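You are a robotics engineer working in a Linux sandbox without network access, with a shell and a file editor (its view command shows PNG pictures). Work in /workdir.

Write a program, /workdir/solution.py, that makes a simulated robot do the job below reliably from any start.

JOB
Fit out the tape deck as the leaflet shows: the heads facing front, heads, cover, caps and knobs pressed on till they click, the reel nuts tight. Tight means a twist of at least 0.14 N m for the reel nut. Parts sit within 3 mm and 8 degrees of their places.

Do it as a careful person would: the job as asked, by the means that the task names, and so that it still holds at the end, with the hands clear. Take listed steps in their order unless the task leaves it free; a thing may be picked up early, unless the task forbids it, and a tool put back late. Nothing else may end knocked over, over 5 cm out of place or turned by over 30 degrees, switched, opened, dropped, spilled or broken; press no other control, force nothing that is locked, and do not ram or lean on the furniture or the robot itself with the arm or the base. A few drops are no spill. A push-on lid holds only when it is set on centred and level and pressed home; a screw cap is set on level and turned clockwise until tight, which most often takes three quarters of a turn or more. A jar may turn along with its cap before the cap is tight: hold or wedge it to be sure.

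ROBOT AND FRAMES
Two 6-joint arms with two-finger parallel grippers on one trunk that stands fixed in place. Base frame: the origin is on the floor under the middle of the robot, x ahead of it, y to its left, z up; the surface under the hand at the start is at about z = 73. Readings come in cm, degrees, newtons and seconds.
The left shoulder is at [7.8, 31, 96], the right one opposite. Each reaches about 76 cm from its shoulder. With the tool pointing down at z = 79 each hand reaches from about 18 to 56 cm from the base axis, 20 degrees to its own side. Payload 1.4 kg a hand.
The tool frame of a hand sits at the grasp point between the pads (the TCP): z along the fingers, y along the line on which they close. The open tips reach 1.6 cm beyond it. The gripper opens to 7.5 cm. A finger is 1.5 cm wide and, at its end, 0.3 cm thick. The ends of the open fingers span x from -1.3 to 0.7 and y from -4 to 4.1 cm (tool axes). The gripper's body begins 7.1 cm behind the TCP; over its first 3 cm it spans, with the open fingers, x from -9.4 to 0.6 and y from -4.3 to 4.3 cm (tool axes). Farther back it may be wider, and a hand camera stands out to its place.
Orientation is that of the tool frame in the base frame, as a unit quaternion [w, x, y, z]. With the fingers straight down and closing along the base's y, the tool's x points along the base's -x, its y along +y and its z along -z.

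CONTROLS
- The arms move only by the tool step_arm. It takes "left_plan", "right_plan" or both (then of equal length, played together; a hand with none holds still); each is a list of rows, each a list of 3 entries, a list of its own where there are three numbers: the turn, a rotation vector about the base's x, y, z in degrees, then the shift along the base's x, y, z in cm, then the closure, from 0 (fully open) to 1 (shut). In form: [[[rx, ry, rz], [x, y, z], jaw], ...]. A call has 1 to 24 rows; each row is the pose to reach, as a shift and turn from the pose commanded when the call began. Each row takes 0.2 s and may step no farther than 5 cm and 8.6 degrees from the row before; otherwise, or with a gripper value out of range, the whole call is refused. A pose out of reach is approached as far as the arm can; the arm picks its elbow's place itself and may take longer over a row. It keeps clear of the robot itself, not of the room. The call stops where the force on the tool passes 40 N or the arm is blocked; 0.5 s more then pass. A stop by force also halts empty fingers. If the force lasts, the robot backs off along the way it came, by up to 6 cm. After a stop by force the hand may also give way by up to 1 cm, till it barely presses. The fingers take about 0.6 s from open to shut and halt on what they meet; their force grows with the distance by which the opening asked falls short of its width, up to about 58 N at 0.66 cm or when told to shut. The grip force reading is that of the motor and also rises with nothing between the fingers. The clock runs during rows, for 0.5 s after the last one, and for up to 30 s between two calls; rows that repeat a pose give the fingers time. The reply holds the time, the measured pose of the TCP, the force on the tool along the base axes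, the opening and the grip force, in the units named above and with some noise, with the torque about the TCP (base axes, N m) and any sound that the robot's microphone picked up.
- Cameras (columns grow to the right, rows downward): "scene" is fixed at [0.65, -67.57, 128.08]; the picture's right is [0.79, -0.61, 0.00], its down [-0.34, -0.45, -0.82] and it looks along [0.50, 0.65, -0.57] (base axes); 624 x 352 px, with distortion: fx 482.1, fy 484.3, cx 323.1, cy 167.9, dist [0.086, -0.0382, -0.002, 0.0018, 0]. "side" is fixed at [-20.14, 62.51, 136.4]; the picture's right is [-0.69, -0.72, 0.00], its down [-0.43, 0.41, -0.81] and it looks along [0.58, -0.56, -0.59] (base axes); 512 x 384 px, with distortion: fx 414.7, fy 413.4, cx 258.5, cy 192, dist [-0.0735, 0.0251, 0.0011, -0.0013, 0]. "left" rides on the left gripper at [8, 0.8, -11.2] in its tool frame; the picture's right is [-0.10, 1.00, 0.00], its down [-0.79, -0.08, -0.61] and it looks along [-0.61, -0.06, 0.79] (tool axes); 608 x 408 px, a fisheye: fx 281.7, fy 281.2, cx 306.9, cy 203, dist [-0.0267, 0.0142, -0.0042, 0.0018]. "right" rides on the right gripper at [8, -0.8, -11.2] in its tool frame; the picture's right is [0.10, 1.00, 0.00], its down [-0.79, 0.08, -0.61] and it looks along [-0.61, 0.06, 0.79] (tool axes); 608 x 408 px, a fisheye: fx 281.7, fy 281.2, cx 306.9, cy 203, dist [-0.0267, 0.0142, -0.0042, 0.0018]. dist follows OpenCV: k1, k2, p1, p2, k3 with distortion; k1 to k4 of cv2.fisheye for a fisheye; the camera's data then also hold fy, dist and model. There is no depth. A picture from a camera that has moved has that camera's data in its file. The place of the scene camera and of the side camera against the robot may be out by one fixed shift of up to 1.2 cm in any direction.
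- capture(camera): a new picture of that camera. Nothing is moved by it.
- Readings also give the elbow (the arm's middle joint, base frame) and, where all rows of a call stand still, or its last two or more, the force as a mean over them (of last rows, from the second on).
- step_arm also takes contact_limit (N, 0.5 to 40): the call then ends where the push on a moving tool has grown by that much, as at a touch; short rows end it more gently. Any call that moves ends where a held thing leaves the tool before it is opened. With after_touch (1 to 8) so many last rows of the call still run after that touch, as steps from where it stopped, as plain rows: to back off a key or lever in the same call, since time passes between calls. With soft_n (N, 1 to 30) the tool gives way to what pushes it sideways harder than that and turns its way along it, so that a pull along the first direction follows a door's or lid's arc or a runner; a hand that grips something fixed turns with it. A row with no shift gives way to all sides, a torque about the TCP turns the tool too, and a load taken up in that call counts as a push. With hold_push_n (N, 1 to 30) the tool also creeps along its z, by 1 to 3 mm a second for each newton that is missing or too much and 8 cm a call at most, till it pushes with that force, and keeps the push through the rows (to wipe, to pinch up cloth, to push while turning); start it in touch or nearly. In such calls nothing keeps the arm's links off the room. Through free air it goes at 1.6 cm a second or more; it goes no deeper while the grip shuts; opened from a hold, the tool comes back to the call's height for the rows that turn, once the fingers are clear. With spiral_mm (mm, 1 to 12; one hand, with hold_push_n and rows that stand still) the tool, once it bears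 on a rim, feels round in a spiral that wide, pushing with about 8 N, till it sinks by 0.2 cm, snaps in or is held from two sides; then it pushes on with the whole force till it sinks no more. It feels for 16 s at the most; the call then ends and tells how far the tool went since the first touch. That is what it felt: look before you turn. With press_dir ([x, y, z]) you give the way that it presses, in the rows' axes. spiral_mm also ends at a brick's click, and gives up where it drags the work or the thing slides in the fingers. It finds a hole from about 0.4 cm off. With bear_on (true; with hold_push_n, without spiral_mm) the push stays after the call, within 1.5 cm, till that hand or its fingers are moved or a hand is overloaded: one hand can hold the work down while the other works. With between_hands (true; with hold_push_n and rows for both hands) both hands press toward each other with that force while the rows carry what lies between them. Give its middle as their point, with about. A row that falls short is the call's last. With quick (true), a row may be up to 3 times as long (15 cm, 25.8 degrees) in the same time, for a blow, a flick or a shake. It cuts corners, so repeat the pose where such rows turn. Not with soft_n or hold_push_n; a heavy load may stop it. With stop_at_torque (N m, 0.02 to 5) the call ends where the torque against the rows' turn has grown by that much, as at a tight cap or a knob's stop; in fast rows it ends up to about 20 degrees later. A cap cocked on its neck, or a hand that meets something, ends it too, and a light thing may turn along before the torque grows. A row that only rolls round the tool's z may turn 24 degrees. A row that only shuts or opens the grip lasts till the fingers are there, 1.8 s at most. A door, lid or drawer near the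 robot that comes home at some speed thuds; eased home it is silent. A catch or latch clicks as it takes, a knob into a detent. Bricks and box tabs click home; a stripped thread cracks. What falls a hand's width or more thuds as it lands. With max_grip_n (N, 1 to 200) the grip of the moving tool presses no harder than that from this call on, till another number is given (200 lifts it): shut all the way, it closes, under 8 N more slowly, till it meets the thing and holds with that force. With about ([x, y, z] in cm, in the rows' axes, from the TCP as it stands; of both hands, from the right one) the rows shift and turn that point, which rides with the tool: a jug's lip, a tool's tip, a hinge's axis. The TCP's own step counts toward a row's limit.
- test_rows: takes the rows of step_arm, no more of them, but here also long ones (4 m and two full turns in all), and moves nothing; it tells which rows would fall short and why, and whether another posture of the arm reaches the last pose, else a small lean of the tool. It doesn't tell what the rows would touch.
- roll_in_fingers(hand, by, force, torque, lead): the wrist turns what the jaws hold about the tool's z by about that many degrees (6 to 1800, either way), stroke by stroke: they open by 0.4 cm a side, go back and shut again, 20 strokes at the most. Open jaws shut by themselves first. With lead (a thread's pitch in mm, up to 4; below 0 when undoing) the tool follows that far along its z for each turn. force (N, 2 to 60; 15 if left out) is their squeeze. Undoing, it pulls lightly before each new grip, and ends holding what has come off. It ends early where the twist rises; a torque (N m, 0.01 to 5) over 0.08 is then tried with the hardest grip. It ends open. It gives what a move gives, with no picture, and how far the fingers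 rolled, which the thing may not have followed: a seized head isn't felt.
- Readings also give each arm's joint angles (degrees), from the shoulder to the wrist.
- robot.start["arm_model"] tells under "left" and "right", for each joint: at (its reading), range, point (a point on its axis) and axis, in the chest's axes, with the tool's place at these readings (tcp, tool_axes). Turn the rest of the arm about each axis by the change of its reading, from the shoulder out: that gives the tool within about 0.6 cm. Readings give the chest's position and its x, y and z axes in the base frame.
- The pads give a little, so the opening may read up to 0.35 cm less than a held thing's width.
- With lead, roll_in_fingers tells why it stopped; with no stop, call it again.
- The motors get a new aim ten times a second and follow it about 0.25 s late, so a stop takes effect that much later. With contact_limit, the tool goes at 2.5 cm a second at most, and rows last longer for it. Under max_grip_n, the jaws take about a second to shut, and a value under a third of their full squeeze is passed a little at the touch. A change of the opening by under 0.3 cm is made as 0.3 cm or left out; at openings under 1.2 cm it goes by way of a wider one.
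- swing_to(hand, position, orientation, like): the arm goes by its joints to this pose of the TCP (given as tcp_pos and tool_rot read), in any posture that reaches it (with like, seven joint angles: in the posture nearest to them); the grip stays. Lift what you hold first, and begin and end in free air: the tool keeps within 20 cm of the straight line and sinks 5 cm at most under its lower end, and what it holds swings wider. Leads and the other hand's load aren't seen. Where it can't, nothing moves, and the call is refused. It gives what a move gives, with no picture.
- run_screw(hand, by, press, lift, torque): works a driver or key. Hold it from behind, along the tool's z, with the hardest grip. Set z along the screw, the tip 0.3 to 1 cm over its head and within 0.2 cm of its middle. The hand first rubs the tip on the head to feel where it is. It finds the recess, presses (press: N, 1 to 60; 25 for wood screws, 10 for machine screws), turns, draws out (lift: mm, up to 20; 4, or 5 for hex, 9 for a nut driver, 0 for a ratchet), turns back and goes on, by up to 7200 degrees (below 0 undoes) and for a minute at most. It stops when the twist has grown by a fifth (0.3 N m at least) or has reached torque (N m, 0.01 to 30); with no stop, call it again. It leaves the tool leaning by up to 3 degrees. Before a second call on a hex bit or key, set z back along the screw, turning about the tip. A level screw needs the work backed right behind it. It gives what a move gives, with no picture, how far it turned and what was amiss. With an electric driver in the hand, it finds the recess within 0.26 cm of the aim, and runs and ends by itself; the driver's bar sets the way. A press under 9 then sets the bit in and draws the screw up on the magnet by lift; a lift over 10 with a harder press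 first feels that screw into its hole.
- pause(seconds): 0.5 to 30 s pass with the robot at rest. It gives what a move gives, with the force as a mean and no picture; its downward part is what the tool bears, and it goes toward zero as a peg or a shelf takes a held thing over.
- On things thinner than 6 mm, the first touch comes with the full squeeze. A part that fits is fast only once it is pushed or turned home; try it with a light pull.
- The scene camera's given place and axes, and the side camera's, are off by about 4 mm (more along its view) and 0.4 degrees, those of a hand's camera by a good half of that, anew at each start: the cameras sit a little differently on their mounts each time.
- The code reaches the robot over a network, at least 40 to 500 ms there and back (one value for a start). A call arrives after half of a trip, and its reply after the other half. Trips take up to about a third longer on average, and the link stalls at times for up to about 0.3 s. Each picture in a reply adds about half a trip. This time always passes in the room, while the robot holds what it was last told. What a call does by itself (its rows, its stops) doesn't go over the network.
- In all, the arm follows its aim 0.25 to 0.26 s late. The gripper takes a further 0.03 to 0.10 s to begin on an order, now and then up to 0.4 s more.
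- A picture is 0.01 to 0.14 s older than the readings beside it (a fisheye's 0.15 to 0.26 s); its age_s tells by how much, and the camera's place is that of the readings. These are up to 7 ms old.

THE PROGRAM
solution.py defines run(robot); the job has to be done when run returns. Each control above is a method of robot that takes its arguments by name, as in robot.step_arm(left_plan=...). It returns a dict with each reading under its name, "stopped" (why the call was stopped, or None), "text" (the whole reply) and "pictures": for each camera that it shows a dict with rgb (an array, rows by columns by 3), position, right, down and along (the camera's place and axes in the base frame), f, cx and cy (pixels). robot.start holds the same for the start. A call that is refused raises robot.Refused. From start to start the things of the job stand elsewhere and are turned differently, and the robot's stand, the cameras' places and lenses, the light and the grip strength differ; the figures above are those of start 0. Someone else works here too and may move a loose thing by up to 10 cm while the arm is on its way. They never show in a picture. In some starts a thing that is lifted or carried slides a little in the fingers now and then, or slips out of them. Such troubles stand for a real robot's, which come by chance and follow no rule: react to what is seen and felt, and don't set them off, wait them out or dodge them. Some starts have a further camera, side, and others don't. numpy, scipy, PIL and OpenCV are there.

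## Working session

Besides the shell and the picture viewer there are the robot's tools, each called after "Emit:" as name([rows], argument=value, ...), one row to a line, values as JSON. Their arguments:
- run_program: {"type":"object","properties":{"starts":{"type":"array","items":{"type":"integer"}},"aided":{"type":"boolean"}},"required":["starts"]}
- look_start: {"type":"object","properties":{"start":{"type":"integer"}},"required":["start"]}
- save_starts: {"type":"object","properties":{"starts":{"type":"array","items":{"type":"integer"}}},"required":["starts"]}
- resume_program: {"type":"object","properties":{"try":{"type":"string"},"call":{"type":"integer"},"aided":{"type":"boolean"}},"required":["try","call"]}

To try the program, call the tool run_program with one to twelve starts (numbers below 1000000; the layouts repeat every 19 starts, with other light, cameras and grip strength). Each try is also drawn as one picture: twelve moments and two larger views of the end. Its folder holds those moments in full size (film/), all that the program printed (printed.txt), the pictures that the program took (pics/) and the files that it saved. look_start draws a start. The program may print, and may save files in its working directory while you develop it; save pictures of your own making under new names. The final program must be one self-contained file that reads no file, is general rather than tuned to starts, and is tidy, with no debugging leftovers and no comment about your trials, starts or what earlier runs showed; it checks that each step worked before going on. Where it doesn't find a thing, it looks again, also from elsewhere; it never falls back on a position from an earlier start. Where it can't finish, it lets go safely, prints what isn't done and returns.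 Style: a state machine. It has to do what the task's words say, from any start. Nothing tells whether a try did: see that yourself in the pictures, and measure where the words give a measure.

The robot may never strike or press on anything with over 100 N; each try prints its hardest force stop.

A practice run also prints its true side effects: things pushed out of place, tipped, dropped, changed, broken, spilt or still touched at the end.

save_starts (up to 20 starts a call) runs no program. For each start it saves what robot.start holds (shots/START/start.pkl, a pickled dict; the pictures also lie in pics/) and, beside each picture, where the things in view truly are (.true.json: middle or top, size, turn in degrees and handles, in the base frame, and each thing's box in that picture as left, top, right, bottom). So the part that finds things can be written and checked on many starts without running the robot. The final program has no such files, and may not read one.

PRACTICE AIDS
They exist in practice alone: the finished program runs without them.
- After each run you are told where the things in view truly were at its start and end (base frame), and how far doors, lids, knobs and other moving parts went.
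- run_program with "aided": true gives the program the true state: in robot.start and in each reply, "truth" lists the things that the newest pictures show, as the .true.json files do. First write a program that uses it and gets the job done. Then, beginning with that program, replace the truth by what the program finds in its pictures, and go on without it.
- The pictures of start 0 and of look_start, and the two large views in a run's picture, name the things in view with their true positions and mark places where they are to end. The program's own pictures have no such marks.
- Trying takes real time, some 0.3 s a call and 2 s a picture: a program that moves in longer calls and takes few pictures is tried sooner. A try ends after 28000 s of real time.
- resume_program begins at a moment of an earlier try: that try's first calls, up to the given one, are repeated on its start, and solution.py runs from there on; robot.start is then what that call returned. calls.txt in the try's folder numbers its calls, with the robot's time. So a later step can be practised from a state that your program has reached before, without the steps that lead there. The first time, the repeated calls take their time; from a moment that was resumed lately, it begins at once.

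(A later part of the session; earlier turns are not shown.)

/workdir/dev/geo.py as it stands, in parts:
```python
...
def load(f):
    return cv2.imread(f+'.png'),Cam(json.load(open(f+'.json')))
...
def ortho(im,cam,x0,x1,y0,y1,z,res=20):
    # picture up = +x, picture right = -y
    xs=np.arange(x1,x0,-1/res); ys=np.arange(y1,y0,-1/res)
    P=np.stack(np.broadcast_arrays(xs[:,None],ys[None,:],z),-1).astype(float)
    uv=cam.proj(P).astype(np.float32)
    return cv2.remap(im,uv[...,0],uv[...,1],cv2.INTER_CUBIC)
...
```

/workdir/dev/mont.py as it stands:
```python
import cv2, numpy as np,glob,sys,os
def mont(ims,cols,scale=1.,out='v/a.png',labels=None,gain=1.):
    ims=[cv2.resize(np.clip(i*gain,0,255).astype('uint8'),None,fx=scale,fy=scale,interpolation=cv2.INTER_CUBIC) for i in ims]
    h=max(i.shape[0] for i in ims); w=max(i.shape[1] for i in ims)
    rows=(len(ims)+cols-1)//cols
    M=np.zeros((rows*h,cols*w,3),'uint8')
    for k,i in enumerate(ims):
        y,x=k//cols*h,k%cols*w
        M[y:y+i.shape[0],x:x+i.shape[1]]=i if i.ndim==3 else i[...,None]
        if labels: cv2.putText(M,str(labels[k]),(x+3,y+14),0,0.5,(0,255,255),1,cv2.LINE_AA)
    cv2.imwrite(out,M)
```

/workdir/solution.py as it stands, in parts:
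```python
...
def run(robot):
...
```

Emit:
run_program(starts=[0,10,11,12,13,14,15,16,17,18], aided=true)

```text
start 0: the program ran to its end; ended at 22 s after 18 calls; force stops 0; side effects: none; picture: runs/007_start0/film.png
truly, at the start (base frame, cm): tape deck middle [44.4, 7.7, 78.7], turned -90.0 degrees; reel table middle [54.4, 31.2, 74.7], turned -90.0 degrees; full tape reel middle [52.4, 43.2, 77.7], turned -90.0 degrees; reel table middle [45.9, -20.8, 74.7], turned 85.0 degrees; empty tape reel middle [52.4, -27.8, 77.7], turned -90.0 degrees; guide roller middle [47.4, 35.3, 74.7], turned 56.0 degrees; guide roller middle [27.7, -22.9, 74.2], turned -114.0 degrees; pinch roller middle [53.2, -15.5, 74.7], turned 0.0 degrees; capstan sleeve middle [38.7, -16.6, 75.0], turned 85.0 degrees; reel nut middle [46.9, 30.5, 74.7], turned -90.0 degrees; reel nut middle [46.9, -15.1, 74.7], turned -90.0 degrees; roller cap middle [39.9, 35.7, 74.7], turned -90.0 degrees; roller cap middle [33.7, -14.5, 74.7], turned -90.0 degrees; roller cap middle [33.7, -20.3, 74.7], turned -90.0 degrees; control knob middle [39.9, 41.5, 74.7], turned -90.0 degrees; control knob middle [39.9, 47.3, 74.7], turned -90.0 degrees
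truly, at the end (base frame, cm): tape deck middle [44.4, 7.7, 78.7], turned -90.0 degrees; reel table middle [54.4, 31.2, 74.7], turned -90.0 degrees; full tape reel middle [52.4, 43.2, 77.7], turned -90.0 degrees; reel table middle [45.9, -20.8, 74.7], turned 85.0 degrees; empty tape reel middle [52.4, -27.8, 77.7], turned -90.0 degrees; guide roller middle [47.4, 35.3, 74.7], turned 56.0 degrees; guide roller middle [27.7, -22.9, 74.2], turned -114.0 degrees; pinch roller middle [53.2, -15.5, 74.7], turned 0.0 degrees; capstan sleeve middle [38.7, -16.6, 75.0], turned 85.0 degrees; reel nut middle [46.9, 30.5, 74.7], turned -90.0 degrees; reel nut middle [46.9, -15.1, 74.7], turned -90.0 degrees; roller cap middle [39.9, 35.7, 74.7], turned -90.0 degrees; roller cap middle [33.7, -14.5, 74.7], turned -90.0 degrees; roller cap middle [33.7, -20.3, 74.7], turned -90.0 degrees; control knob middle [39.9, 41.5, 74.7], turned -90.0 degrees; control knob middle [39.9, 47.3, 74.7], turned -90.0 degrees

start 10: the program ran to its end; ended at 19 s after 18 calls; force stops 0; side effects: none; picture: runs/007_start10/film.png
truly, at the start (base frame, cm): tape deck middle [47.4, -1.8, 78.7], turned -90.0 degrees; reel table middle [57.6, 21.6, 74.7], turned -90.0 degrees; full tape reel middle [55.7, 33.7, 77.7], turned -90.0 degrees; reel table middle [59.7, -28.6, 74.7], turned -168.0 degrees; empty tape reel middle [55.1, -37.3, 77.7], turned -90.0 degrees; guide roller middle [47.0, 33.9, 74.7], turned 9.0 degrees; guide roller middle [45.4, -48.3, 73.8], turned -134.0 degrees; pinch roller middle [37.5, -37.1, 74.7], turned -22.0 degrees; capstan sleeve middle [45.9, -28.4, 75.0], turned 81.0 degrees; reel nut middle [50.1, 21.0, 74.7], turned -90.0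 degrees; reel nut middle [49.6, -25.9, 74.7], turned -178.0 degrees; roller cap middle [43.1, 26.3, 74.7], turned -90.0 degrees; roller cap middle [36.5, -23.9, 74.7], turned -90.0 degrees; roller cap middle [37.5, -31.5, 74.7], turned -146.0 degrees; control knob middle [41.2, 33.7, 74.7], turned 98.0 degrees; control knob middle [41.5, 39.4, 74.7], turned 104.0 degrees
truly, at the end (base frame, cm): tape deck middle [47.4, -1.8, 78.7], turned -90.0 degrees; reel table middle [57.6, 21.6, 74.7], turned -90.0 degrees; full tape reel middle [55.7, 33.7, 77.7], turned -90.0 degrees; reel table middle [59.7, -28.6, 74.7], turned -168.0 degrees; empty tape reel middle [55.1, -37.3, 77.7], turned -90.0 degrees; guide roller middle [47.0, 33.9, 74.7], turned 9.0 degrees; guide roller middle [45.4, -48.3, 73.8], turned -134.0 degrees; pinch roller middle [37.5, -37.1, 74.7], turned -22.0 degrees; capstan sleeve middle [45.9, -28.4, 75.0], turned 81.0 degrees; reel nut middle [50.1, 21.0, 74.7], turned -90.0 degrees; reel nut middle [49.6, -25.9, 74.7], turned -178.0 degrees; roller cap middle [43.1, 26.3, 74.7], turned -90.0 degrees; roller cap middle [36.5, -23.9, 74.7], turned -90.0 degrees; roller cap middle [37.5, -31.5, 74.7], turned -146.0 degrees; control knob middle [41.2, 33.7, 74.7], turned 98.0 degrees; control knob middle [41.5, 39.4, 74.7], turned 104.0 degrees

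start 11: the program ran to its end; ended at 17 s after 18 calls; force stops 0; side effects: none; picture: runs/007_start11/film.png
truly, at the start (base frame, cm): tape deck middle [49.4, 12.7, 78.7], turned -90.0 degrees; reel table middle [59.4, 36.2, 74.7], turned -90.0 degrees; full tape reel middle [57.4, 48.2, 77.7], turned -90.0 degrees; reel table middle [59.4, -10.8, 74.7], turned -90.0 degrees; empty tape reel middle [57.4, -22.8, 77.7], turned -90.0 degrees; guide roller middle [49.6, 46.3, 74.7], turned 174.0 degrees; guide roller middle [33.0, -2.4, 74.3], turned -148.0 degrees; pinch roller middle [49.6, -18.2, 74.7], turned -176.0 degrees; capstan sleeve middle [35.4, -19.2, 75.0], turned 119.0 degrees; reel nut middle [50.2, 34.4, 74.7], turned -61.0 degrees; reel nut middle [50.6, -11.9, 74.7], turned -97.0 degrees; roller cap middle [44.9, 40.7, 74.7], turned -90.0 degrees; roller cap middle [38.7, -9.5, 74.7], turned -90.0 degrees; roller cap middle [39.6, -16.3, 74.7], turned 38.0 degrees; control knob middle [44.9, 46.5, 74.7], turned -90.0 degrees; control knob middle [45.8, 51.7, 74.7], turned -59.0 degrees
truly, at the end (base frame, cm): tape deck middle [49.4, 12.7, 78.7], turned -90.0 degrees; reel table middle [59.4, 36.2, 74.7], turned -90.0 degrees; full tape reel middle [57.4, 48.2, 77.7], turned -90.0 degrees; reel table middle [59.4, -10.8, 74.7], turned -90.0 degrees; empty tape reel middle [57.4, -22.8, 77.7], turned -90.0 degrees; guide roller middle [49.6, 46.3, 74.7], turned 174.0 degrees; guide roller middle [33.0, -2.4, 74.3], turned -148.0 degrees; pinch roller middle [49.6, -18.2, 74.7], turned -176.0 degrees; capstan sleeve middle [35.4, -19.2, 75.0], turned 119.0 degrees; reel nut middle [50.2, 34.4, 74.7], turned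 -61.0 degrees; reel nut middle [50.6, -11.9, 74.7], turned -97.0 degrees; roller cap middle [44.9, 40.7, 74.7], turned -90.0 degrees; roller cap middle [38.7, -9.5, 74.7], turned -90.0 degrees; roller cap middle [39.6, -16.3, 74.7], turned 38.0 degrees; control knob middle [44.9, 46.5, 74.7], turned -90.0 degrees; control knob middle [45.8, 51.7, 74.7], turned -59.0 degrees

start 12: the program ran to its end; ended at 17 s after 18 calls; force stops 0; side effects: none; picture: runs/007_start12/film.png
truly, at the start (base frame, cm): tape deck middle [38.8, 0.5, 78.7], turned 177.0 degrees; reel table middle [51.2, 22.1, 74.7], turned 112.0 degrees; full tape reel middle [47.4, 38.2, 77.7], turned -90.0 degrees; reel table middle [50.8, -23.9, 74.7], turned -74.0 degrees; empty tape reel middle [47.4, -32.8, 77.7], turned -90.0 degrees; guide roller middle [27.7, 48.6, 73.8], turned 92.0 degrees; guide roller middle [39.7, -43.1, 73.8], turned -99.0 degrees; pinch roller middle [36.6, -24.7, 74.7], turned 102.0 degrees; capstan sleeve middle [26.5, -33.9, 75.0], turned -85.0 degrees; reel nut middle [41.9, 25.5, 74.7], turned -90.0 degrees; reel nut middle [41.9, -20.1, 74.7], turned -90.0 degrees; roller cap middle [34.9, 30.7, 74.7], turned -90.0 degrees; roller cap middle [28.7, -19.5, 74.7], turned -90.0 degrees; roller cap middle [27.6, -26.6, 74.7], turned 151.0 degrees; control knob middle [34.9, 36.5, 74.7], turned -90.0 degrees; control knob middle [33.8, 43.7, 74.7], turned 54.0 degrees
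truly, at the end (base frame, cm): tape deck middle [38.8, 0.5, 78.7], turned 177.0 degrees; reel table middle [51.2, 22.1, 74.7], turned 112.0 degrees; full tape reel middle [47.4, 38.2, 77.7], turned -90.0 degrees; reel table middle [50.8, -23.9, 74.7], turned -74.0 degrees; empty tape reel middle [47.4, -32.8, 77.7], turned -90.0 degrees; guide roller middle [27.7, 48.6, 73.8], turned 92.0 degrees; guide roller middle [39.7, -43.1, 73.8], turned -99.0 degrees; pinch roller middle [36.6, -24.7, 74.7], turned 102.0 degrees; capstan sleeve middle [26.5, -33.9, 75.0], turned -85.0 degrees; reel nut middle [41.9, 25.5, 74.7], turned -90.0 degrees; reel nut middle [41.9, -20.1, 74.7], turned -90.0 degrees; roller cap middle [34.9, 30.7, 74.7], turned -90.0 degrees; roller cap middle [28.7, -19.5, 74.7], turned -90.0 degrees; roller cap middle [27.6, -26.6, 74.7], turned 151.0 degrees; control knob middle [34.9, 36.5, 74.7], turned -90.0 degrees; control knob middle [33.8, 43.7, 74.7], turned 54.0 degrees

start 13: the program ran to its end; ended at 19 s after 18 calls; force stops 0; side effects: none; picture: runs/007_start13/film.png
truly, at the start (base frame, cm): tape deck middle [44.4, 7.7, 78.7], turned -90.0 degrees; reel table middle [52.9, 33.5, 74.7], turned -35.0 degrees; full tape reel middle [52.4, 43.2, 77.7], turned -90.0 degrees; reel table middle [39.6, -19.7, 74.7], turned 29.0 degrees; empty tape reel middle [52.4, -27.8, 77.7], turned -90.0 degrees; guide roller middle [29.1, 53.3, 73.8], turned 0.0 degrees; guide roller middle [27.8, -2.6, 74.2], turned -82.0 degrees; pinch roller middle [48.9, -36.2, 74.4], turned 100.0 degrees; capstan sleeve middle [29.6, -17.6, 75.0], turned 88.0 degrees; reel nut middle [46.0, 28.5, 74.7], turned 95.0 degrees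; reel nut middle [46.9, -15.1, 74.7], turned -90.0 degrees; roller cap middle [39.9, 35.7, 74.7], turned -90.0 degrees; roller cap middle [33.7, -14.5, 74.7], turned -90.0 degrees; roller cap middle [33.4, -21.3, 74.7], turned 15.0 degrees; control knob middle [39.9, 41.5, 74.7], turned -90.0 degrees; control knob middle [39.9, 47.3, 74.7], turned -90.0 degrees
truly, at the end (base frame, cm): tape deck middle [44.4, 7.7, 78.7], turned -90.0 degrees; reel table middle [52.9, 33.5, 74.7], turned -35.0 degrees; full tape reel middle [52.4, 43.2, 77.7], turned -90.0 degrees; reel table middle [39.6, -19.7, 74.7], turned 29.0 degrees; empty tape reel middle [52.4, -27.8, 77.7], turned -90.0 degrees; guide roller middle [29.1, 53.3, 73.8], turned 0.0 degrees; guide roller middle [27.8, -2.6, 74.2], turned -82.0 degrees; pinch roller middle [48.9, -36.2, 74.4], turned 100.0 degrees; capstan sleeve middle [29.6, -17.6, 75.0], turned 88.0 degrees; reel nut middle [46.0, 28.5, 74.7], turned 95.0 degrees; reel nut middle [46.9, -15.1, 74.7], turned -90.0 degrees; roller cap middle [39.9, 35.7, 74.7], turned -90.0 degrees; roller cap middle [33.7, -14.5, 74.7], turned -90.0 degrees; roller cap middle [33.4, -21.3, 74.7], turned 15.0 degrees; control knob middle [39.9, 41.5, 74.7], turned -90.0 degrees; control knob middle [39.9, 47.3, 74.7], turned -90.0 degrees

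start 14: the program ran to its end; ended at 17 s after 18 calls; force stops 0; side effects: none; picture: runs/007_start14/film.png
truly, at the start (base frame, cm): tape deck middle [44.4, 7.7, 78.7], turned -90.0 degrees; reel table middle [54.4, 31.2, 74.7], turned -90.0 degrees; full tape reel middle [52.4, 43.2, 77.7], turned -90.0 degrees; reel table middle [54.4, -15.8, 74.7], turned -90.0 degrees; empty tape reel middle [52.4, -27.8, 77.7], turned -90.0 degrees; guide roller middle [27.0, 49.4, 73.8], turned 92.0 degrees; guide roller middle [26.5, -0.9, 73.8], turned 70.0 degrees; pinch roller middle [36.3, -18.6, 74.7], turned -156.0 degrees; capstan sleeve middle [45.3, -19.7, 75.0], turned 175.0 degrees; reel nut middle [46.9, 30.5, 74.7], turned -90.0 degrees; reel nut middle [46.9, -15.1, 74.7], turned -90.0 degrees; roller cap middle [39.1, 34.2, 74.7], turned 42.0 degrees; roller cap middle [33.7, -14.5, 74.7], turned -90.0 degrees; roller cap middle [31.7, -19.6, 74.7], turned 81.0 degrees; control knob middle [40.3, 39.8, 74.7], turned 84.0 degrees; control knob middle [39.9, 47.3, 74.7], turned -90.0 degrees
truly, at the end (base frame, cm): tape deck middle [44.4, 7.7, 78.7], turned -90.0 degrees; reel table middle [54.4, 31.2, 74.7], turned -90.0 degrees; full tape reel middle [52.4, 43.2, 77.7], turned -90.0 degrees; reel table middle [54.4, -15.8, 74.7], turned -90.0 degrees; empty tape reel middle [52.4, -27.8, 77.7], turned -90.0 degrees; guide roller middle [27.0, 49.4, 73.8], turned 92.0 degrees; guide roller middle [26.5, -0.9, 73.8], turned 70.0 degrees; pinch roller middle [36.3, -18.6, 74.7], turned -156.0 degrees; capstan sleeve middle [45.3, -19.7, 75.0], turned 175.0 degrees; reel nut middle [46.9, 30.5, 74.7], turned -90.0 degrees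; reel nut middle [46.9, -15.1, 74.7], turned -90.0 degrees; roller cap middle [39.1, 34.2, 74.7], turned 42.0 degrees; roller cap middle [33.7, -14.5, 74.7], turned -90.0 degrees; roller cap middle [31.7, -19.6, 74.7], turned 81.0 degrees; control knob middle [40.3, 39.8, 74.7], turned 84.0 degrees; control knob middle [39.9, 47.3, 74.7], turned -90.0 degrees

start 15: the program ran to its end; ended at 21 s after 18 calls; force stops 0; side effects: none; picture: runs/007_start15/film.png
truly, at the start (base frame, cm): tape deck middle [54.4, 12.7, 78.7], turned -90.0 degrees; reel table middle [64.4, 36.2, 74.7], turned -90.0 degrees; full tape reel middle [62.4, 48.2, 77.7], turned -90.0 degrees; reel table middle [63.6, -11.4, 74.7], turned 78.0 degrees; empty tape reel middle [62.4, -22.8, 77.7], turned -90.0 degrees; guide roller middle [36.8, 46.3, 73.8], turned 100.0 degrees; guide roller middle [37.1, -8.3, 73.8], turned -174.0 degrees; pinch roller middle [46.5, -20.2, 74.7], turned 166.0 degrees; capstan sleeve middle [53.0, -22.1, 75.0], turned -138.0 degrees; reel nut middle [56.9, 35.5, 74.7], turned -90.0 degrees; reel nut middle [56.9, -10.1, 74.7], turned -90.0 degrees; roller cap middle [49.9, 40.7, 74.7], turned -90.0 degrees; roller cap middle [43.7, -9.5, 74.7], turned -90.0 degrees; roller cap middle [43.7, -15.3, 74.7], turned -90.0 degrees; control knob middle [49.9, 46.5, 74.7], turned -90.0 degrees; control knob middle [49.9, 52.3, 74.7], turned -90.0 degrees
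truly, at the end (base frame, cm): tape deck middle [54.4, 12.7, 78.7], turned -90.0 degrees; reel table middle [64.4, 36.2, 74.7], turned -90.0 degrees; full tape reel middle [62.4, 48.2, 77.7], turned -90.0 degrees; reel table middle [63.6, -11.4, 74.7], turned 78.0 degrees; empty tape reel middle [62.4, -22.8, 77.7], turned -90.0 degrees; guide roller middle [36.8, 46.3, 73.8], turned 100.0 degrees; guide roller middle [37.1, -8.3, 73.8], turned -174.0 degrees; pinch roller middle [46.5, -20.2, 74.7], turned 166.0 degrees; capstan sleeve middle [53.0, -22.1, 75.0], turned -138.0 degrees; reel nut middle [56.9, 35.5, 74.7], turned -90.0 degrees; reel nut middle [56.9, -10.1, 74.7], turned -90.0 degrees; roller cap middle [49.9, 40.7, 74.7], turned -90.0 degrees; roller cap middle [43.7, -9.5, 74.7], turned -90.0 degrees; roller cap middle [52.7, -14.0, 74.7], turned -94.0 degrees; control knob middle [49.9, 46.5, 74.7], turned -90.0 degrees; control knob middle [49.9, 52.3, 74.7], turned -90.0 degrees

start 16: the program ran to its end; ended at 27 s after 18 calls; force stops 0; side effects: none; picture: runs/007_start16/film.png
truly, at the start (base frame, cm): tape deck middle [54.4, -2.3, 78.7], turned -90.0 degrees; reel table middle [64.4, 21.2, 74.7], turned -90.0 degrees; full tape reel middle [62.4, 33.2, 77.7], turned -90.0 degrees; reel table middle [66.7, -27.4, 74.7], turned -75.0 degrees; empty tape reel middle [62.4, -37.8, 77.7], turned -90.0 degrees; guide roller middle [36.6, 32.3, 73.8], turned 89.0 degrees; guide roller middle [39.1, -47.6, 73.8], turned -176.0 degrees; pinch roller middle [38.2, -32.9, 74.4], turned 47.0 degrees; capstan sleeve middle [49.3, -25.4, 75.0], turned -104.0 degrees; reel nut middle [56.9, 20.5, 74.7], turned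 -90.0 degrees; reel nut middle [56.9, -25.1, 74.7], turned -90.0 degrees; roller cap middle [51.7, 23.8, 74.7], turned 100.0 degrees; roller cap middle [43.7, -24.5, 74.7], turned -90.0 degrees; roller cap middle [44.2, -31.9, 74.7], turned -178.0 degrees; control knob middle [51.1, 31.0, 74.7], turned -170.0 degrees; control knob middle [49.9, 37.3, 74.7], turned -90.0 degrees
truly, at the end (base frame, cm): tape deck middle [54.4, -2.3, 78.7], turned -90.0 degrees; reel table middle [64.4, 21.2, 74.7], turned -90.0 degrees; full tape reel middle [62.4, 33.2, 77.7], turned -90.0 degrees; reel table middle [66.7, -27.4, 74.7], turned -75.0 degrees; empty tape reel middle [62.4, -37.8, 77.7], turned -90.0 degrees; guide roller middle [36.6, 32.3, 73.8], turned 89.0 degrees; guide roller middle [39.1, -47.6, 73.8], turned -176.0 degrees; pinch roller middle [38.2, -32.9, 74.4], turned 47.0 degrees; capstan sleeve middle [49.3, -25.4, 75.0], turned -104.0 degrees; reel nut middle [56.9, 20.5, 74.7], turned -90.0 degrees; reel nut middle [56.9, -25.1, 74.7], turned -90.0 degrees; roller cap middle [51.7, 23.8, 74.7], turned 100.0 degrees; roller cap middle [43.7, -24.5, 74.7], turned -90.0 degrees; roller cap middle [44.2, -31.9, 74.7], turned -178.0 degrees; control knob middle [51.1, 31.0, 74.7], turned -170.0 degrees; control knob middle [49.9, 37.3, 74.7], turned -90.0 degrees

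start 17: the program ran to its end; ended at 20 s after 18 calls; force stops 0; side effects: none; picture: runs/007_start17/film.png
truly, at the start (base frame, cm): tape deck middle [59.4, 2.7, 78.7], turned -90.0 degrees; reel table middle [70.2, 28.6, 74.7], turned 179.0 degrees; full tape reel middle [67.4, 38.2, 77.7], turned -90.0 degrees; reel table middle [69.4, -20.8, 74.7], turned -90.0 degrees; empty tape reel middle [67.4, -32.8, 77.7], turned -90.0 degrees; guide roller middle [43.0, 43.0, 74.3], turned -156.0 degrees; guide roller middle [41.6, -27.8, 73.8], turned 172.0 degrees; pinch roller middle [49.3, -31.1, 74.7], turned 58.0 degrees; capstan sleeve middle [44.6, -21.1, 75.0], turned -30.0 degrees; reel nut middle [61.9, 25.5, 74.7], turned -90.0 degrees; reel nut middle [60.0, -22.0, 74.7], turned 61.0 degrees; roller cap middle [54.9, 30.7, 74.7], turned -90.0 degrees; roller cap middle [48.7, -19.5, 74.7], turned -90.0 degrees; roller cap middle [48.7, -25.3, 74.7], turned -90.0 degrees; control knob middle [54.9, 36.5, 74.7], turned -90.0 degrees; control knob middle [54.9, 42.3, 74.7], turned -90.0 degrees
truly, at the end (base frame, cm): tape deck middle [59.4, 2.7, 78.7], turned -90.0 degrees; reel table middle [70.2, 28.6, 74.7], turned 179.0 degrees; full tape reel middle [67.4, 38.2, 77.7], turned -90.0 degrees; reel table middle [69.4, -20.8, 74.7], turned -90.0 degrees; empty tape reel middle [67.4, -32.8, 77.7], turned -90.0 degrees; guide roller middle [43.0, 43.0, 74.3], turned -156.0 degrees; guide roller middle [41.6, -27.8, 73.8], turned 172.0 degrees; pinch roller middle [49.3, -31.1, 74.7], turned 58.0 degrees; capstan sleeve middle [44.6, -21.1, 75.0], turned -30.0 degrees; reel nut middle [61.9, 25.5, 74.7], turned -90.0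 degrees; reel nut middle [60.0, -22.0, 74.7], turned 61.0 degrees; roller cap middle [54.9, 30.7, 74.7], turned -90.0 degrees; roller cap middle [48.7, -19.5, 74.7], turned -90.0 degrees; roller cap middle [48.7, -25.3, 74.7], turned -90.0 degrees; control knob middle [54.9, 36.5, 74.7], turned -90.0 degrees; control knob middle [54.9, 42.3, 74.7], turned -90.0 degrees

start 18: the program ran to its end; ended at 26 s after 18 calls; force stops 0; side effects: none; picture: runs/007_start18/film.png
truly, at the start (base frame, cm): tape deck middle [49.4, 12.7, 78.7], turned -90.0 degrees; reel table middle [59.4, 36.2, 74.7], turned -90.0 degrees; full tape reel middle [57.4, 48.2, 77.7], turned -90.0 degrees; reel table middle [59.8, -12.9, 74.7], turned 26.0 degrees; empty tape reel middle [57.4, -22.8, 77.7], turned -90.0 degrees; guide roller middle [32.0, 52.6, 74.1], turned 95.0 degrees; guide roller middle [31.8, -30.0, 73.8], turned -128.0 degrees; pinch roller middle [57.7, -31.2, 74.3], turned -108.0 degrees; capstan sleeve middle [52.6, -31.3, 74.1], turned 59.0 degrees; reel nut middle [53.5, 35.9, 74.7], turned 1.0 degrees; reel nut middle [52.4, -11.3, 74.7], turned 166.0 degrees; roller cap middle [44.9, 40.7, 74.7], turned -90.0 degrees; roller cap middle [38.7, -9.5, 74.7], turned -90.0 degrees; roller cap middle [38.7, -15.3, 74.7], turned -90.0 degrees; control knob middle [44.9, 46.5, 74.7], turned -90.0 degrees; control knob middle [44.9, 52.3, 74.7], turned -90.0 degrees
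truly, at the end (base frame, cm): tape deck middle [49.4, 12.7, 78.7], turned -90.0 degrees; reel table middle [59.4, 36.2, 74.7], turned -90.0 degrees; full tape reel middle [57.4, 48.2, 77.7], turned -90.0 degrees; reel table middle [59.8, -12.9, 74.7], turned 26.0 degrees; empty tape reel middle [57.4, -22.8, 77.7], turned -90.0 degrees; guide roller middle [32.0, 52.6, 74.1], turned 95.0 degrees; guide roller middle [31.8, -30.0, 73.8], turned -128.0 degrees; pinch roller middle [57.7, -31.2, 74.3], turned -108.0 degrees; capstan sleeve middle [52.6, -31.3, 74.1], turned 59.0 degrees; reel nut middle [53.5, 35.9, 74.7], turned 1.0 degrees; reel nut middle [52.4, -11.3, 74.7], turned 166.0 degrees; roller cap middle [44.9, 40.7, 74.7], turned -90.0 degrees; roller cap middle [38.7, -9.5, 74.7], turned -90.0 degrees; roller cap middle [37.2, -21.2, 74.7], turned -102.0 degrees; control knob middle [44.9, 46.5, 74.7], turned -90.0 degrees; control knob middle [44.9, 52.3, 74.7], turned -90.0 degrees
```

```bash
cd /workdir; python3 - <<'E'
import sys; sys.path.insert(0,'dev')
from mont import *
import pickle
ims=[];lab=[]
for s in range(19):
    f=glob.glob(f'runs/00[67]_start{s}/log.pkl')[0]
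    st,log=pickle.load(open(f,'rb'))
    L=[l for l in log if l[0]=='left']
    im=L[1][2]['pictures']['left']['rgb'][::-1,::-1,::-1]
    ims.append(im[190:380,60:520]); lab.append(s)
mont(ims[:10],2,1.9,labels=lab[:10],gain=1.3)
mont(ims[10:],2,1.9,labels=lab[10:],gain=1.3,out='v/b.png')
E
```

```text
(no output)
```

View /workdir/v/a.png

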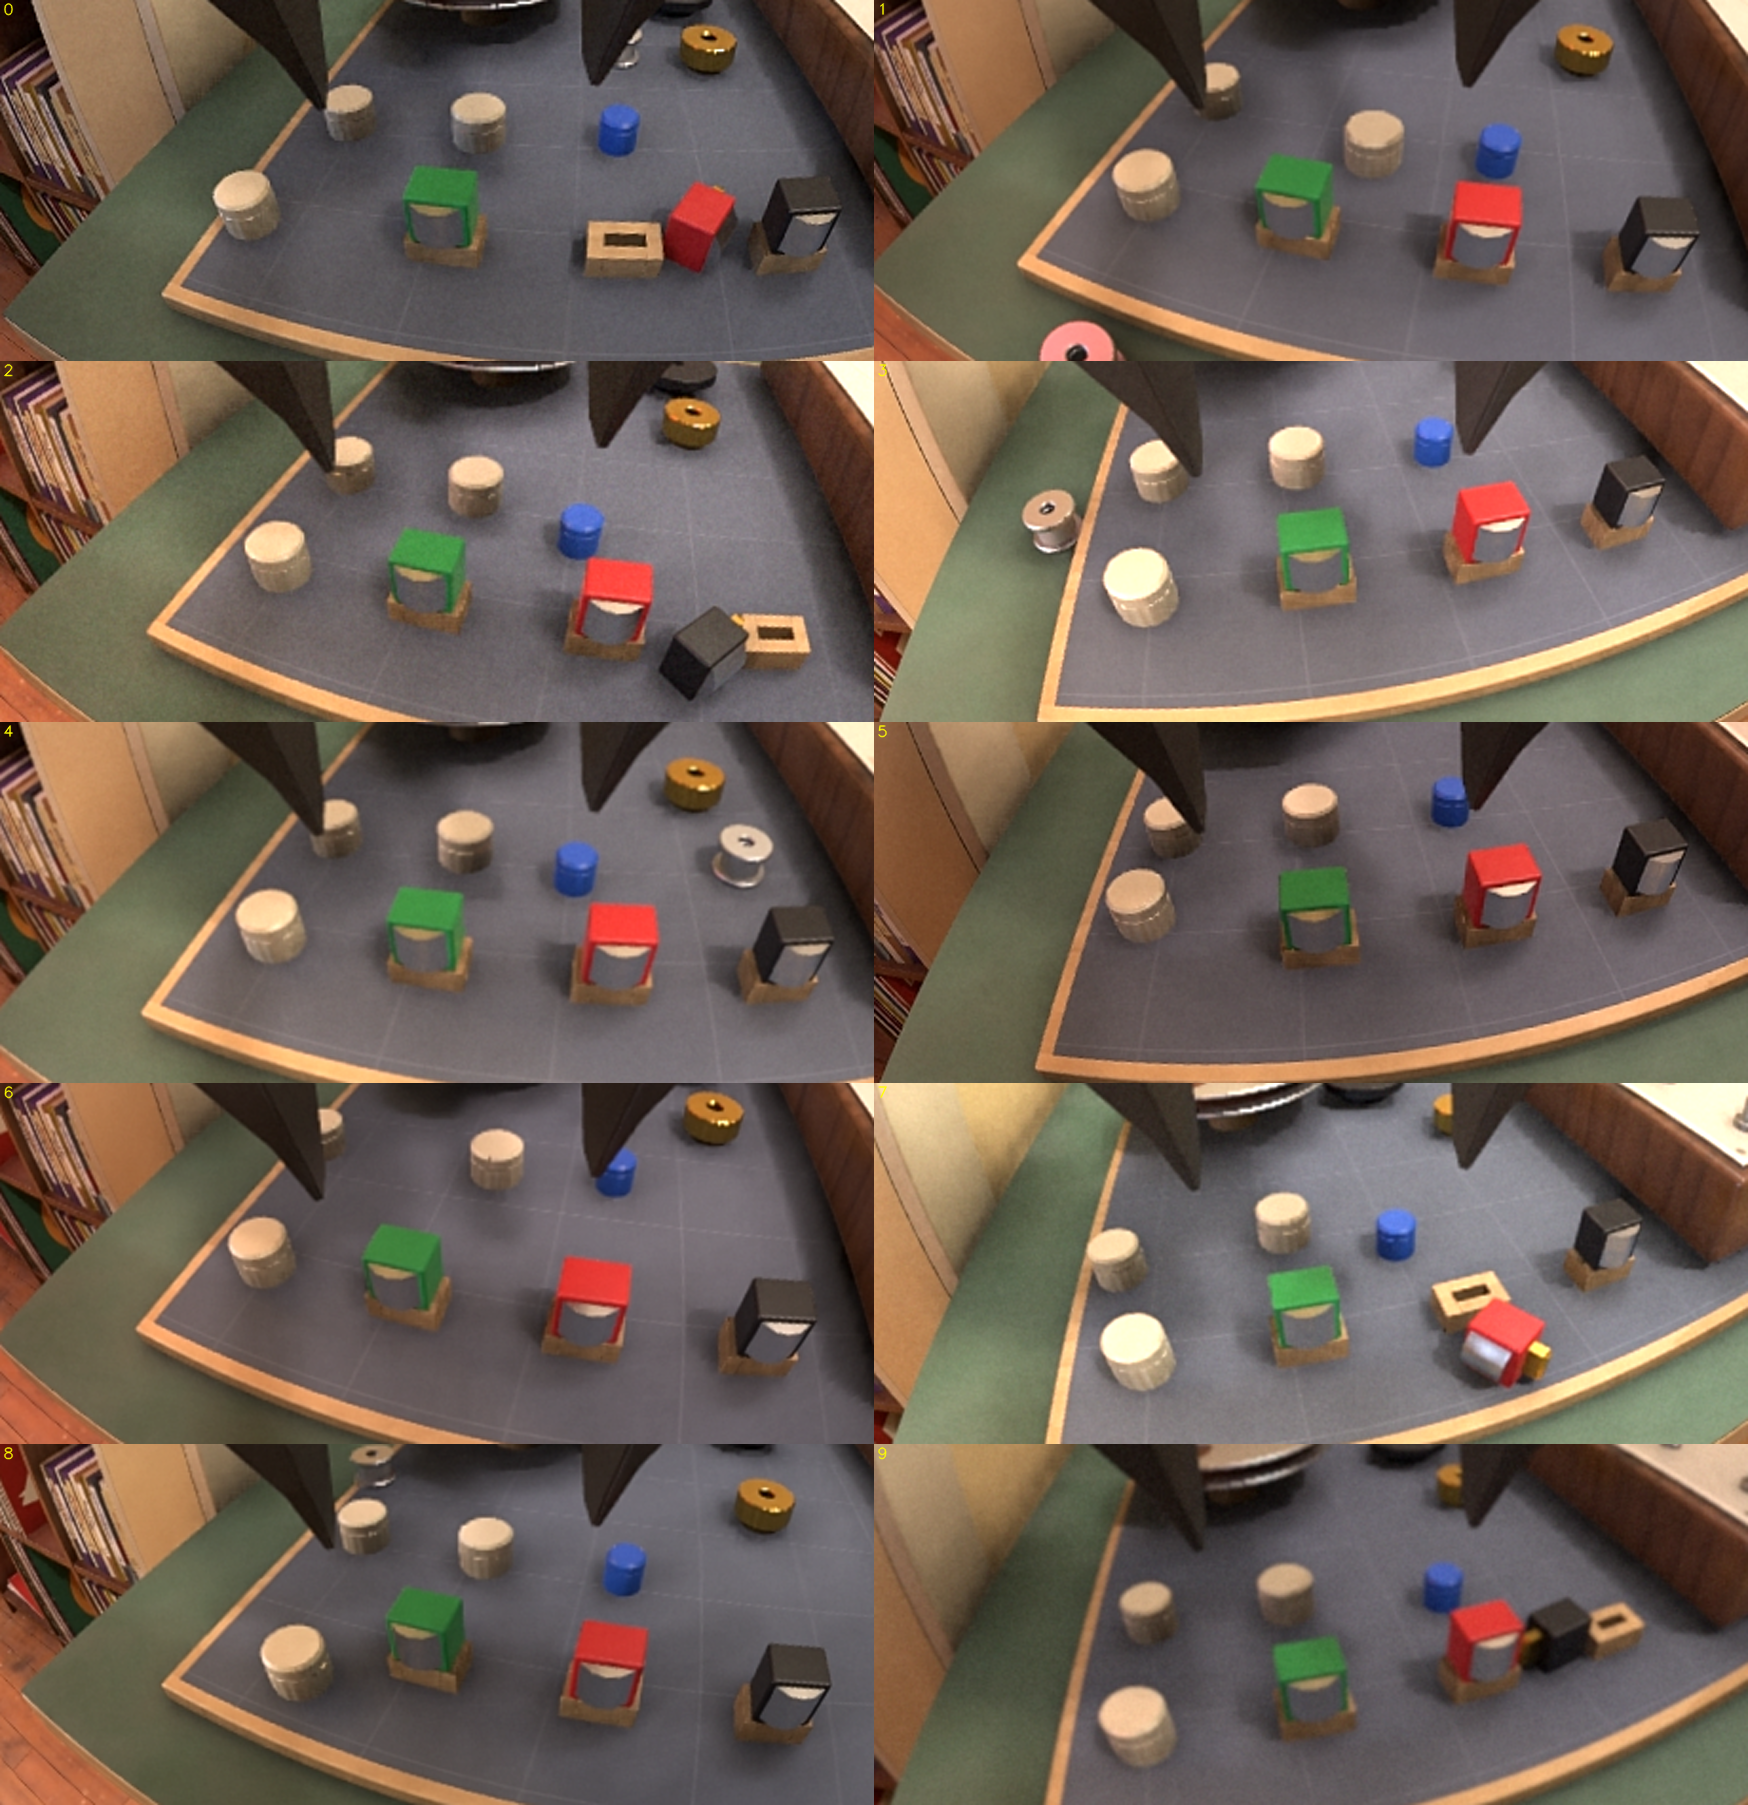

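View /workdir/v/b.png

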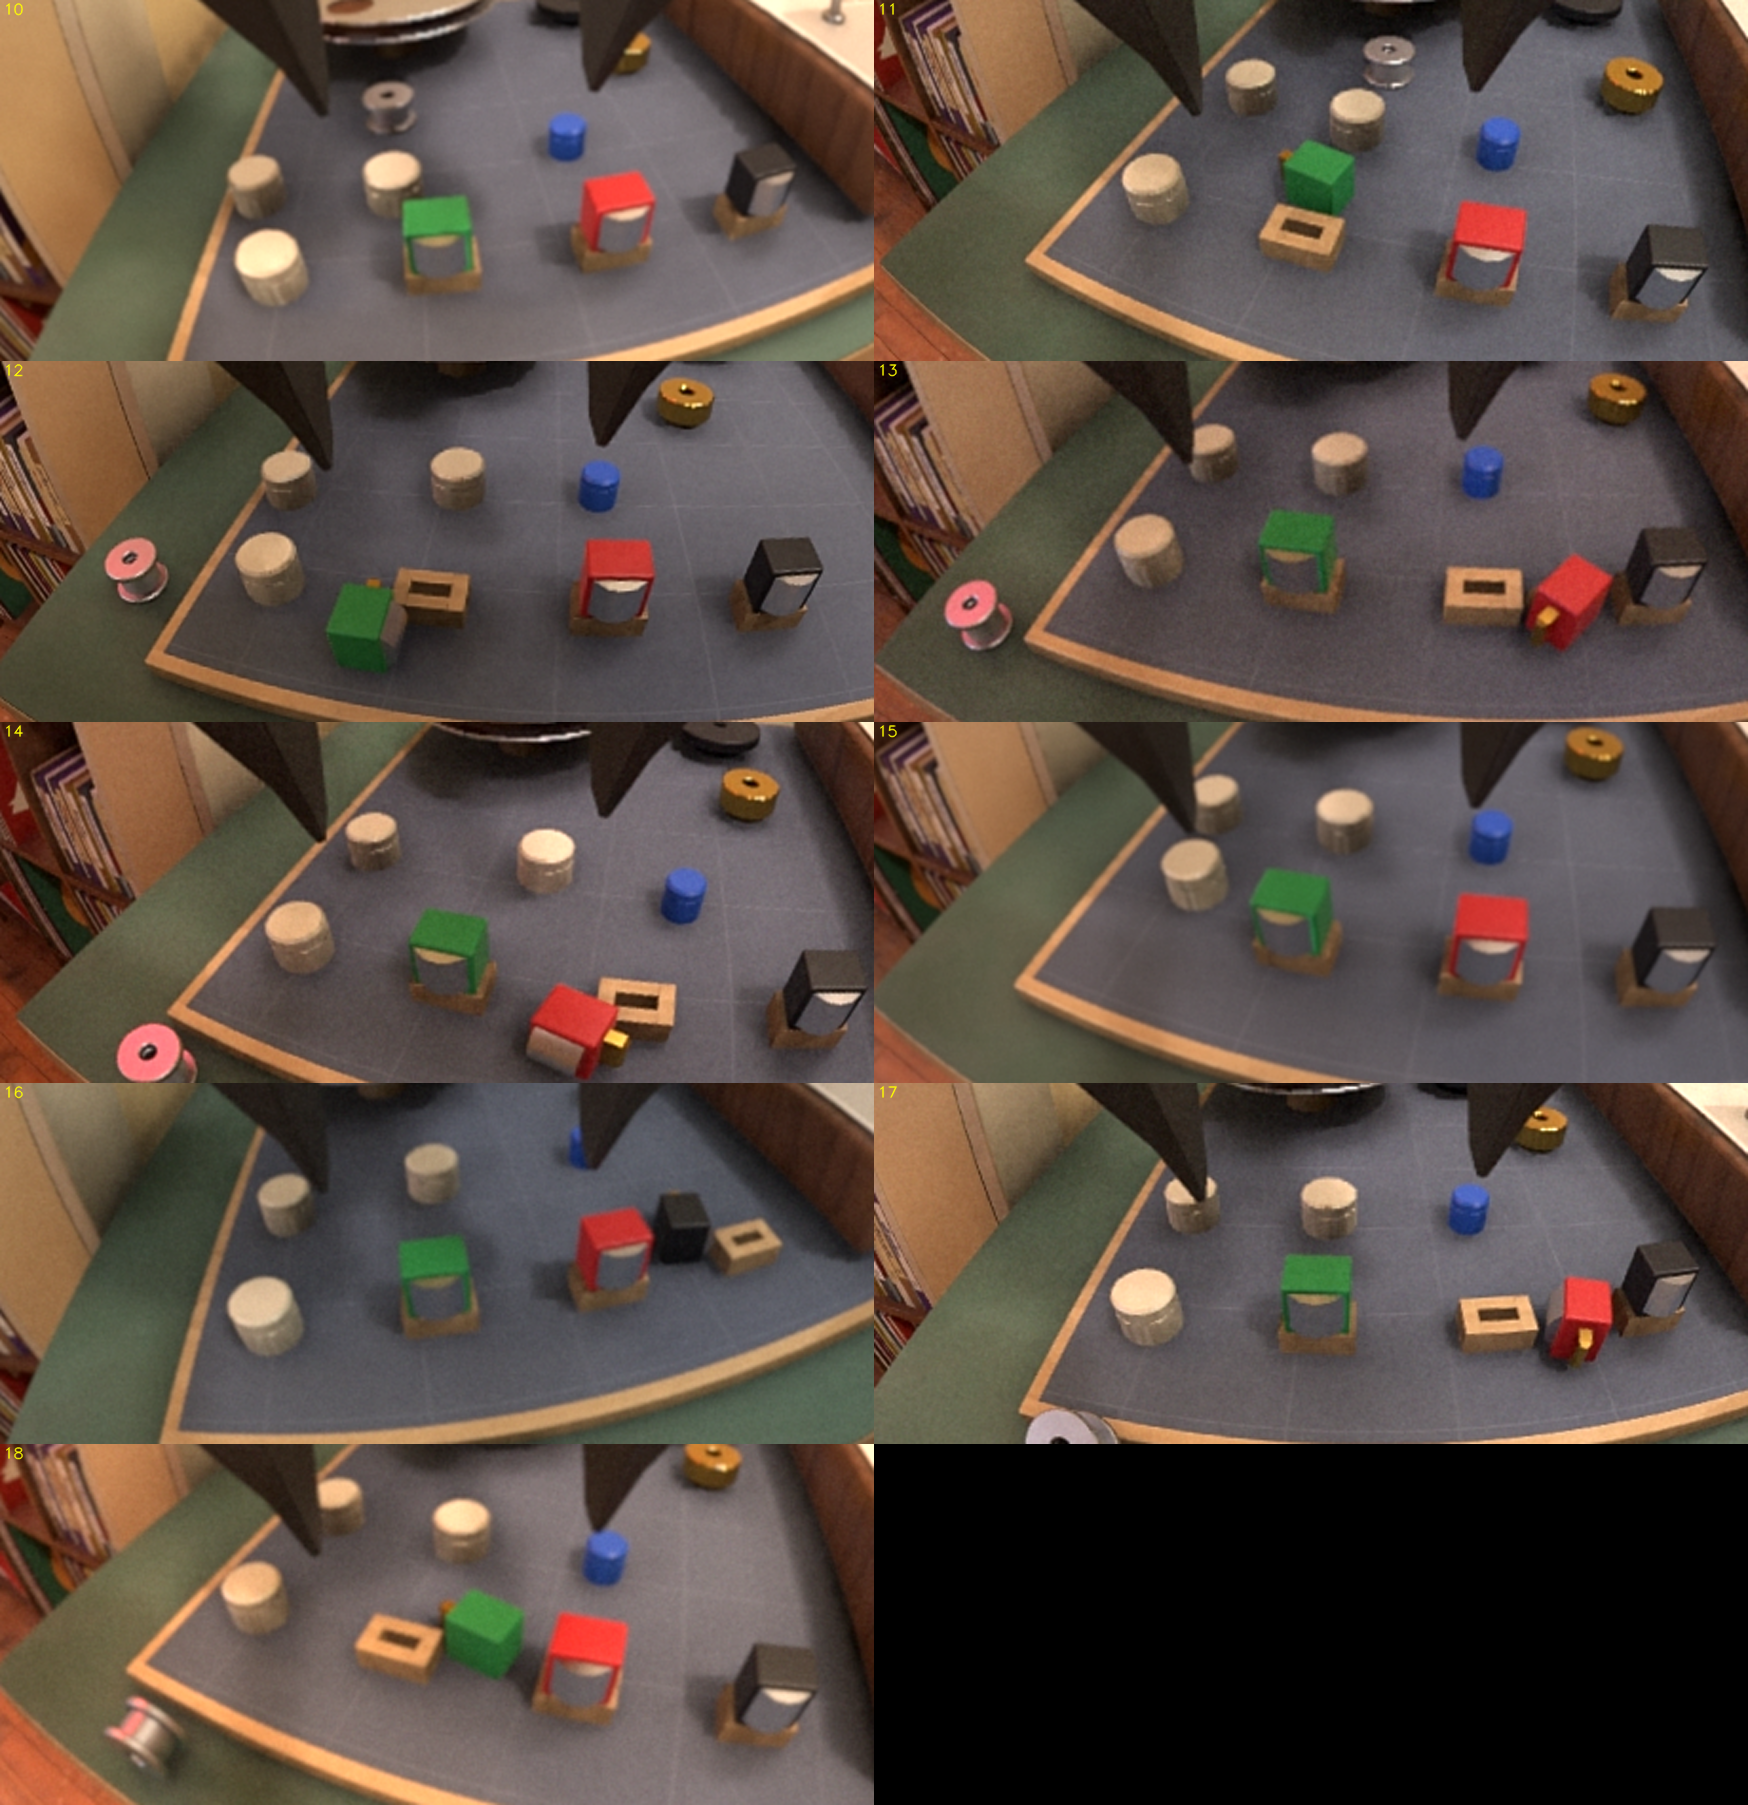

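```bash
cd /workdir
ls -ld --time-style=full-iso runs/00[67]*/solution.py runs/00[67]*/film.png | awk '{print $7,$9}' | sort | cut -c1-8,19- | head -40; python3 - <<'E'
import sys; sys.path.insert(0,'dev')
from mont import *; from geo import *
ims=[];lab=[]
for n in ['038_right','082_left','031_right','075_left']:
    im,c=load('runs/005_start0/pics/'+n)
    ims.append(ortho(im,c,28,61,-13,28,78.5,22)); lab.append(n)
mont(ims,2,1,labels=lab)
E
```

```text
00:00:00 runs/006_start1/film.png
00:00:00 runs/006_start2/film.png
00:00:00 runs/006_start3/film.png
00:00:00 runs/006_start4/film.png
00:00:00 runs/006_start5/film.png
00:00:00 runs/006_start6/film.png
00:00:00 runs/006_start7/film.png
00:00:00 runs/006_start8/film.png
00:00:00 runs/006_start9/film.png
00:00:00 runs/007_start0/film.png
00:00:00 runs/007_start10/film.png
00:00:00 runs/007_start11/film.png
00:00:00 runs/007_start12/film.png
00:00:00 runs/007_start13/film.png
00:00:00 runs/007_start14/film.png
00:00:00 runs/007_start15/film.png
00:00:00 runs/007_start16/film.png
00:00:00 runs/007_start17/film.png
00:00:00 runs/007_start18/film.png
06:31:44 runs/006_start1/solution.py
06:31:47 runs/006_start4/solution.py
06:31:48 runs/006_start6/solution.py
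06:31:48 runs/006_start2/solution.py
06:32:22 runs/006_start3/solution.py
06:32:25 runs/006_start8/solution.py
06:32:25 runs/006_start5/solution.py
06:32:26 runs/006_start7/solution.py
06:32:54 runs/006_start9/solution.py
06:34:23 runs/007_start11/solution.py
06:34:26 runs/007_start14/solution.py
06:34:28 runs/007_start16/solution.py
06:34:29 runs/007_start12/solution.py
06:35:06 runs/007_start0/solution.py
06:35:07 runs/007_start13/solution.py
06:35:08 runs/007_start10/solution.py
06:35:10 runs/007_start17/solution.py
06:35:35 runs/007_start18/solution.py
06:35:38 runs/007_start15/solution.py
```

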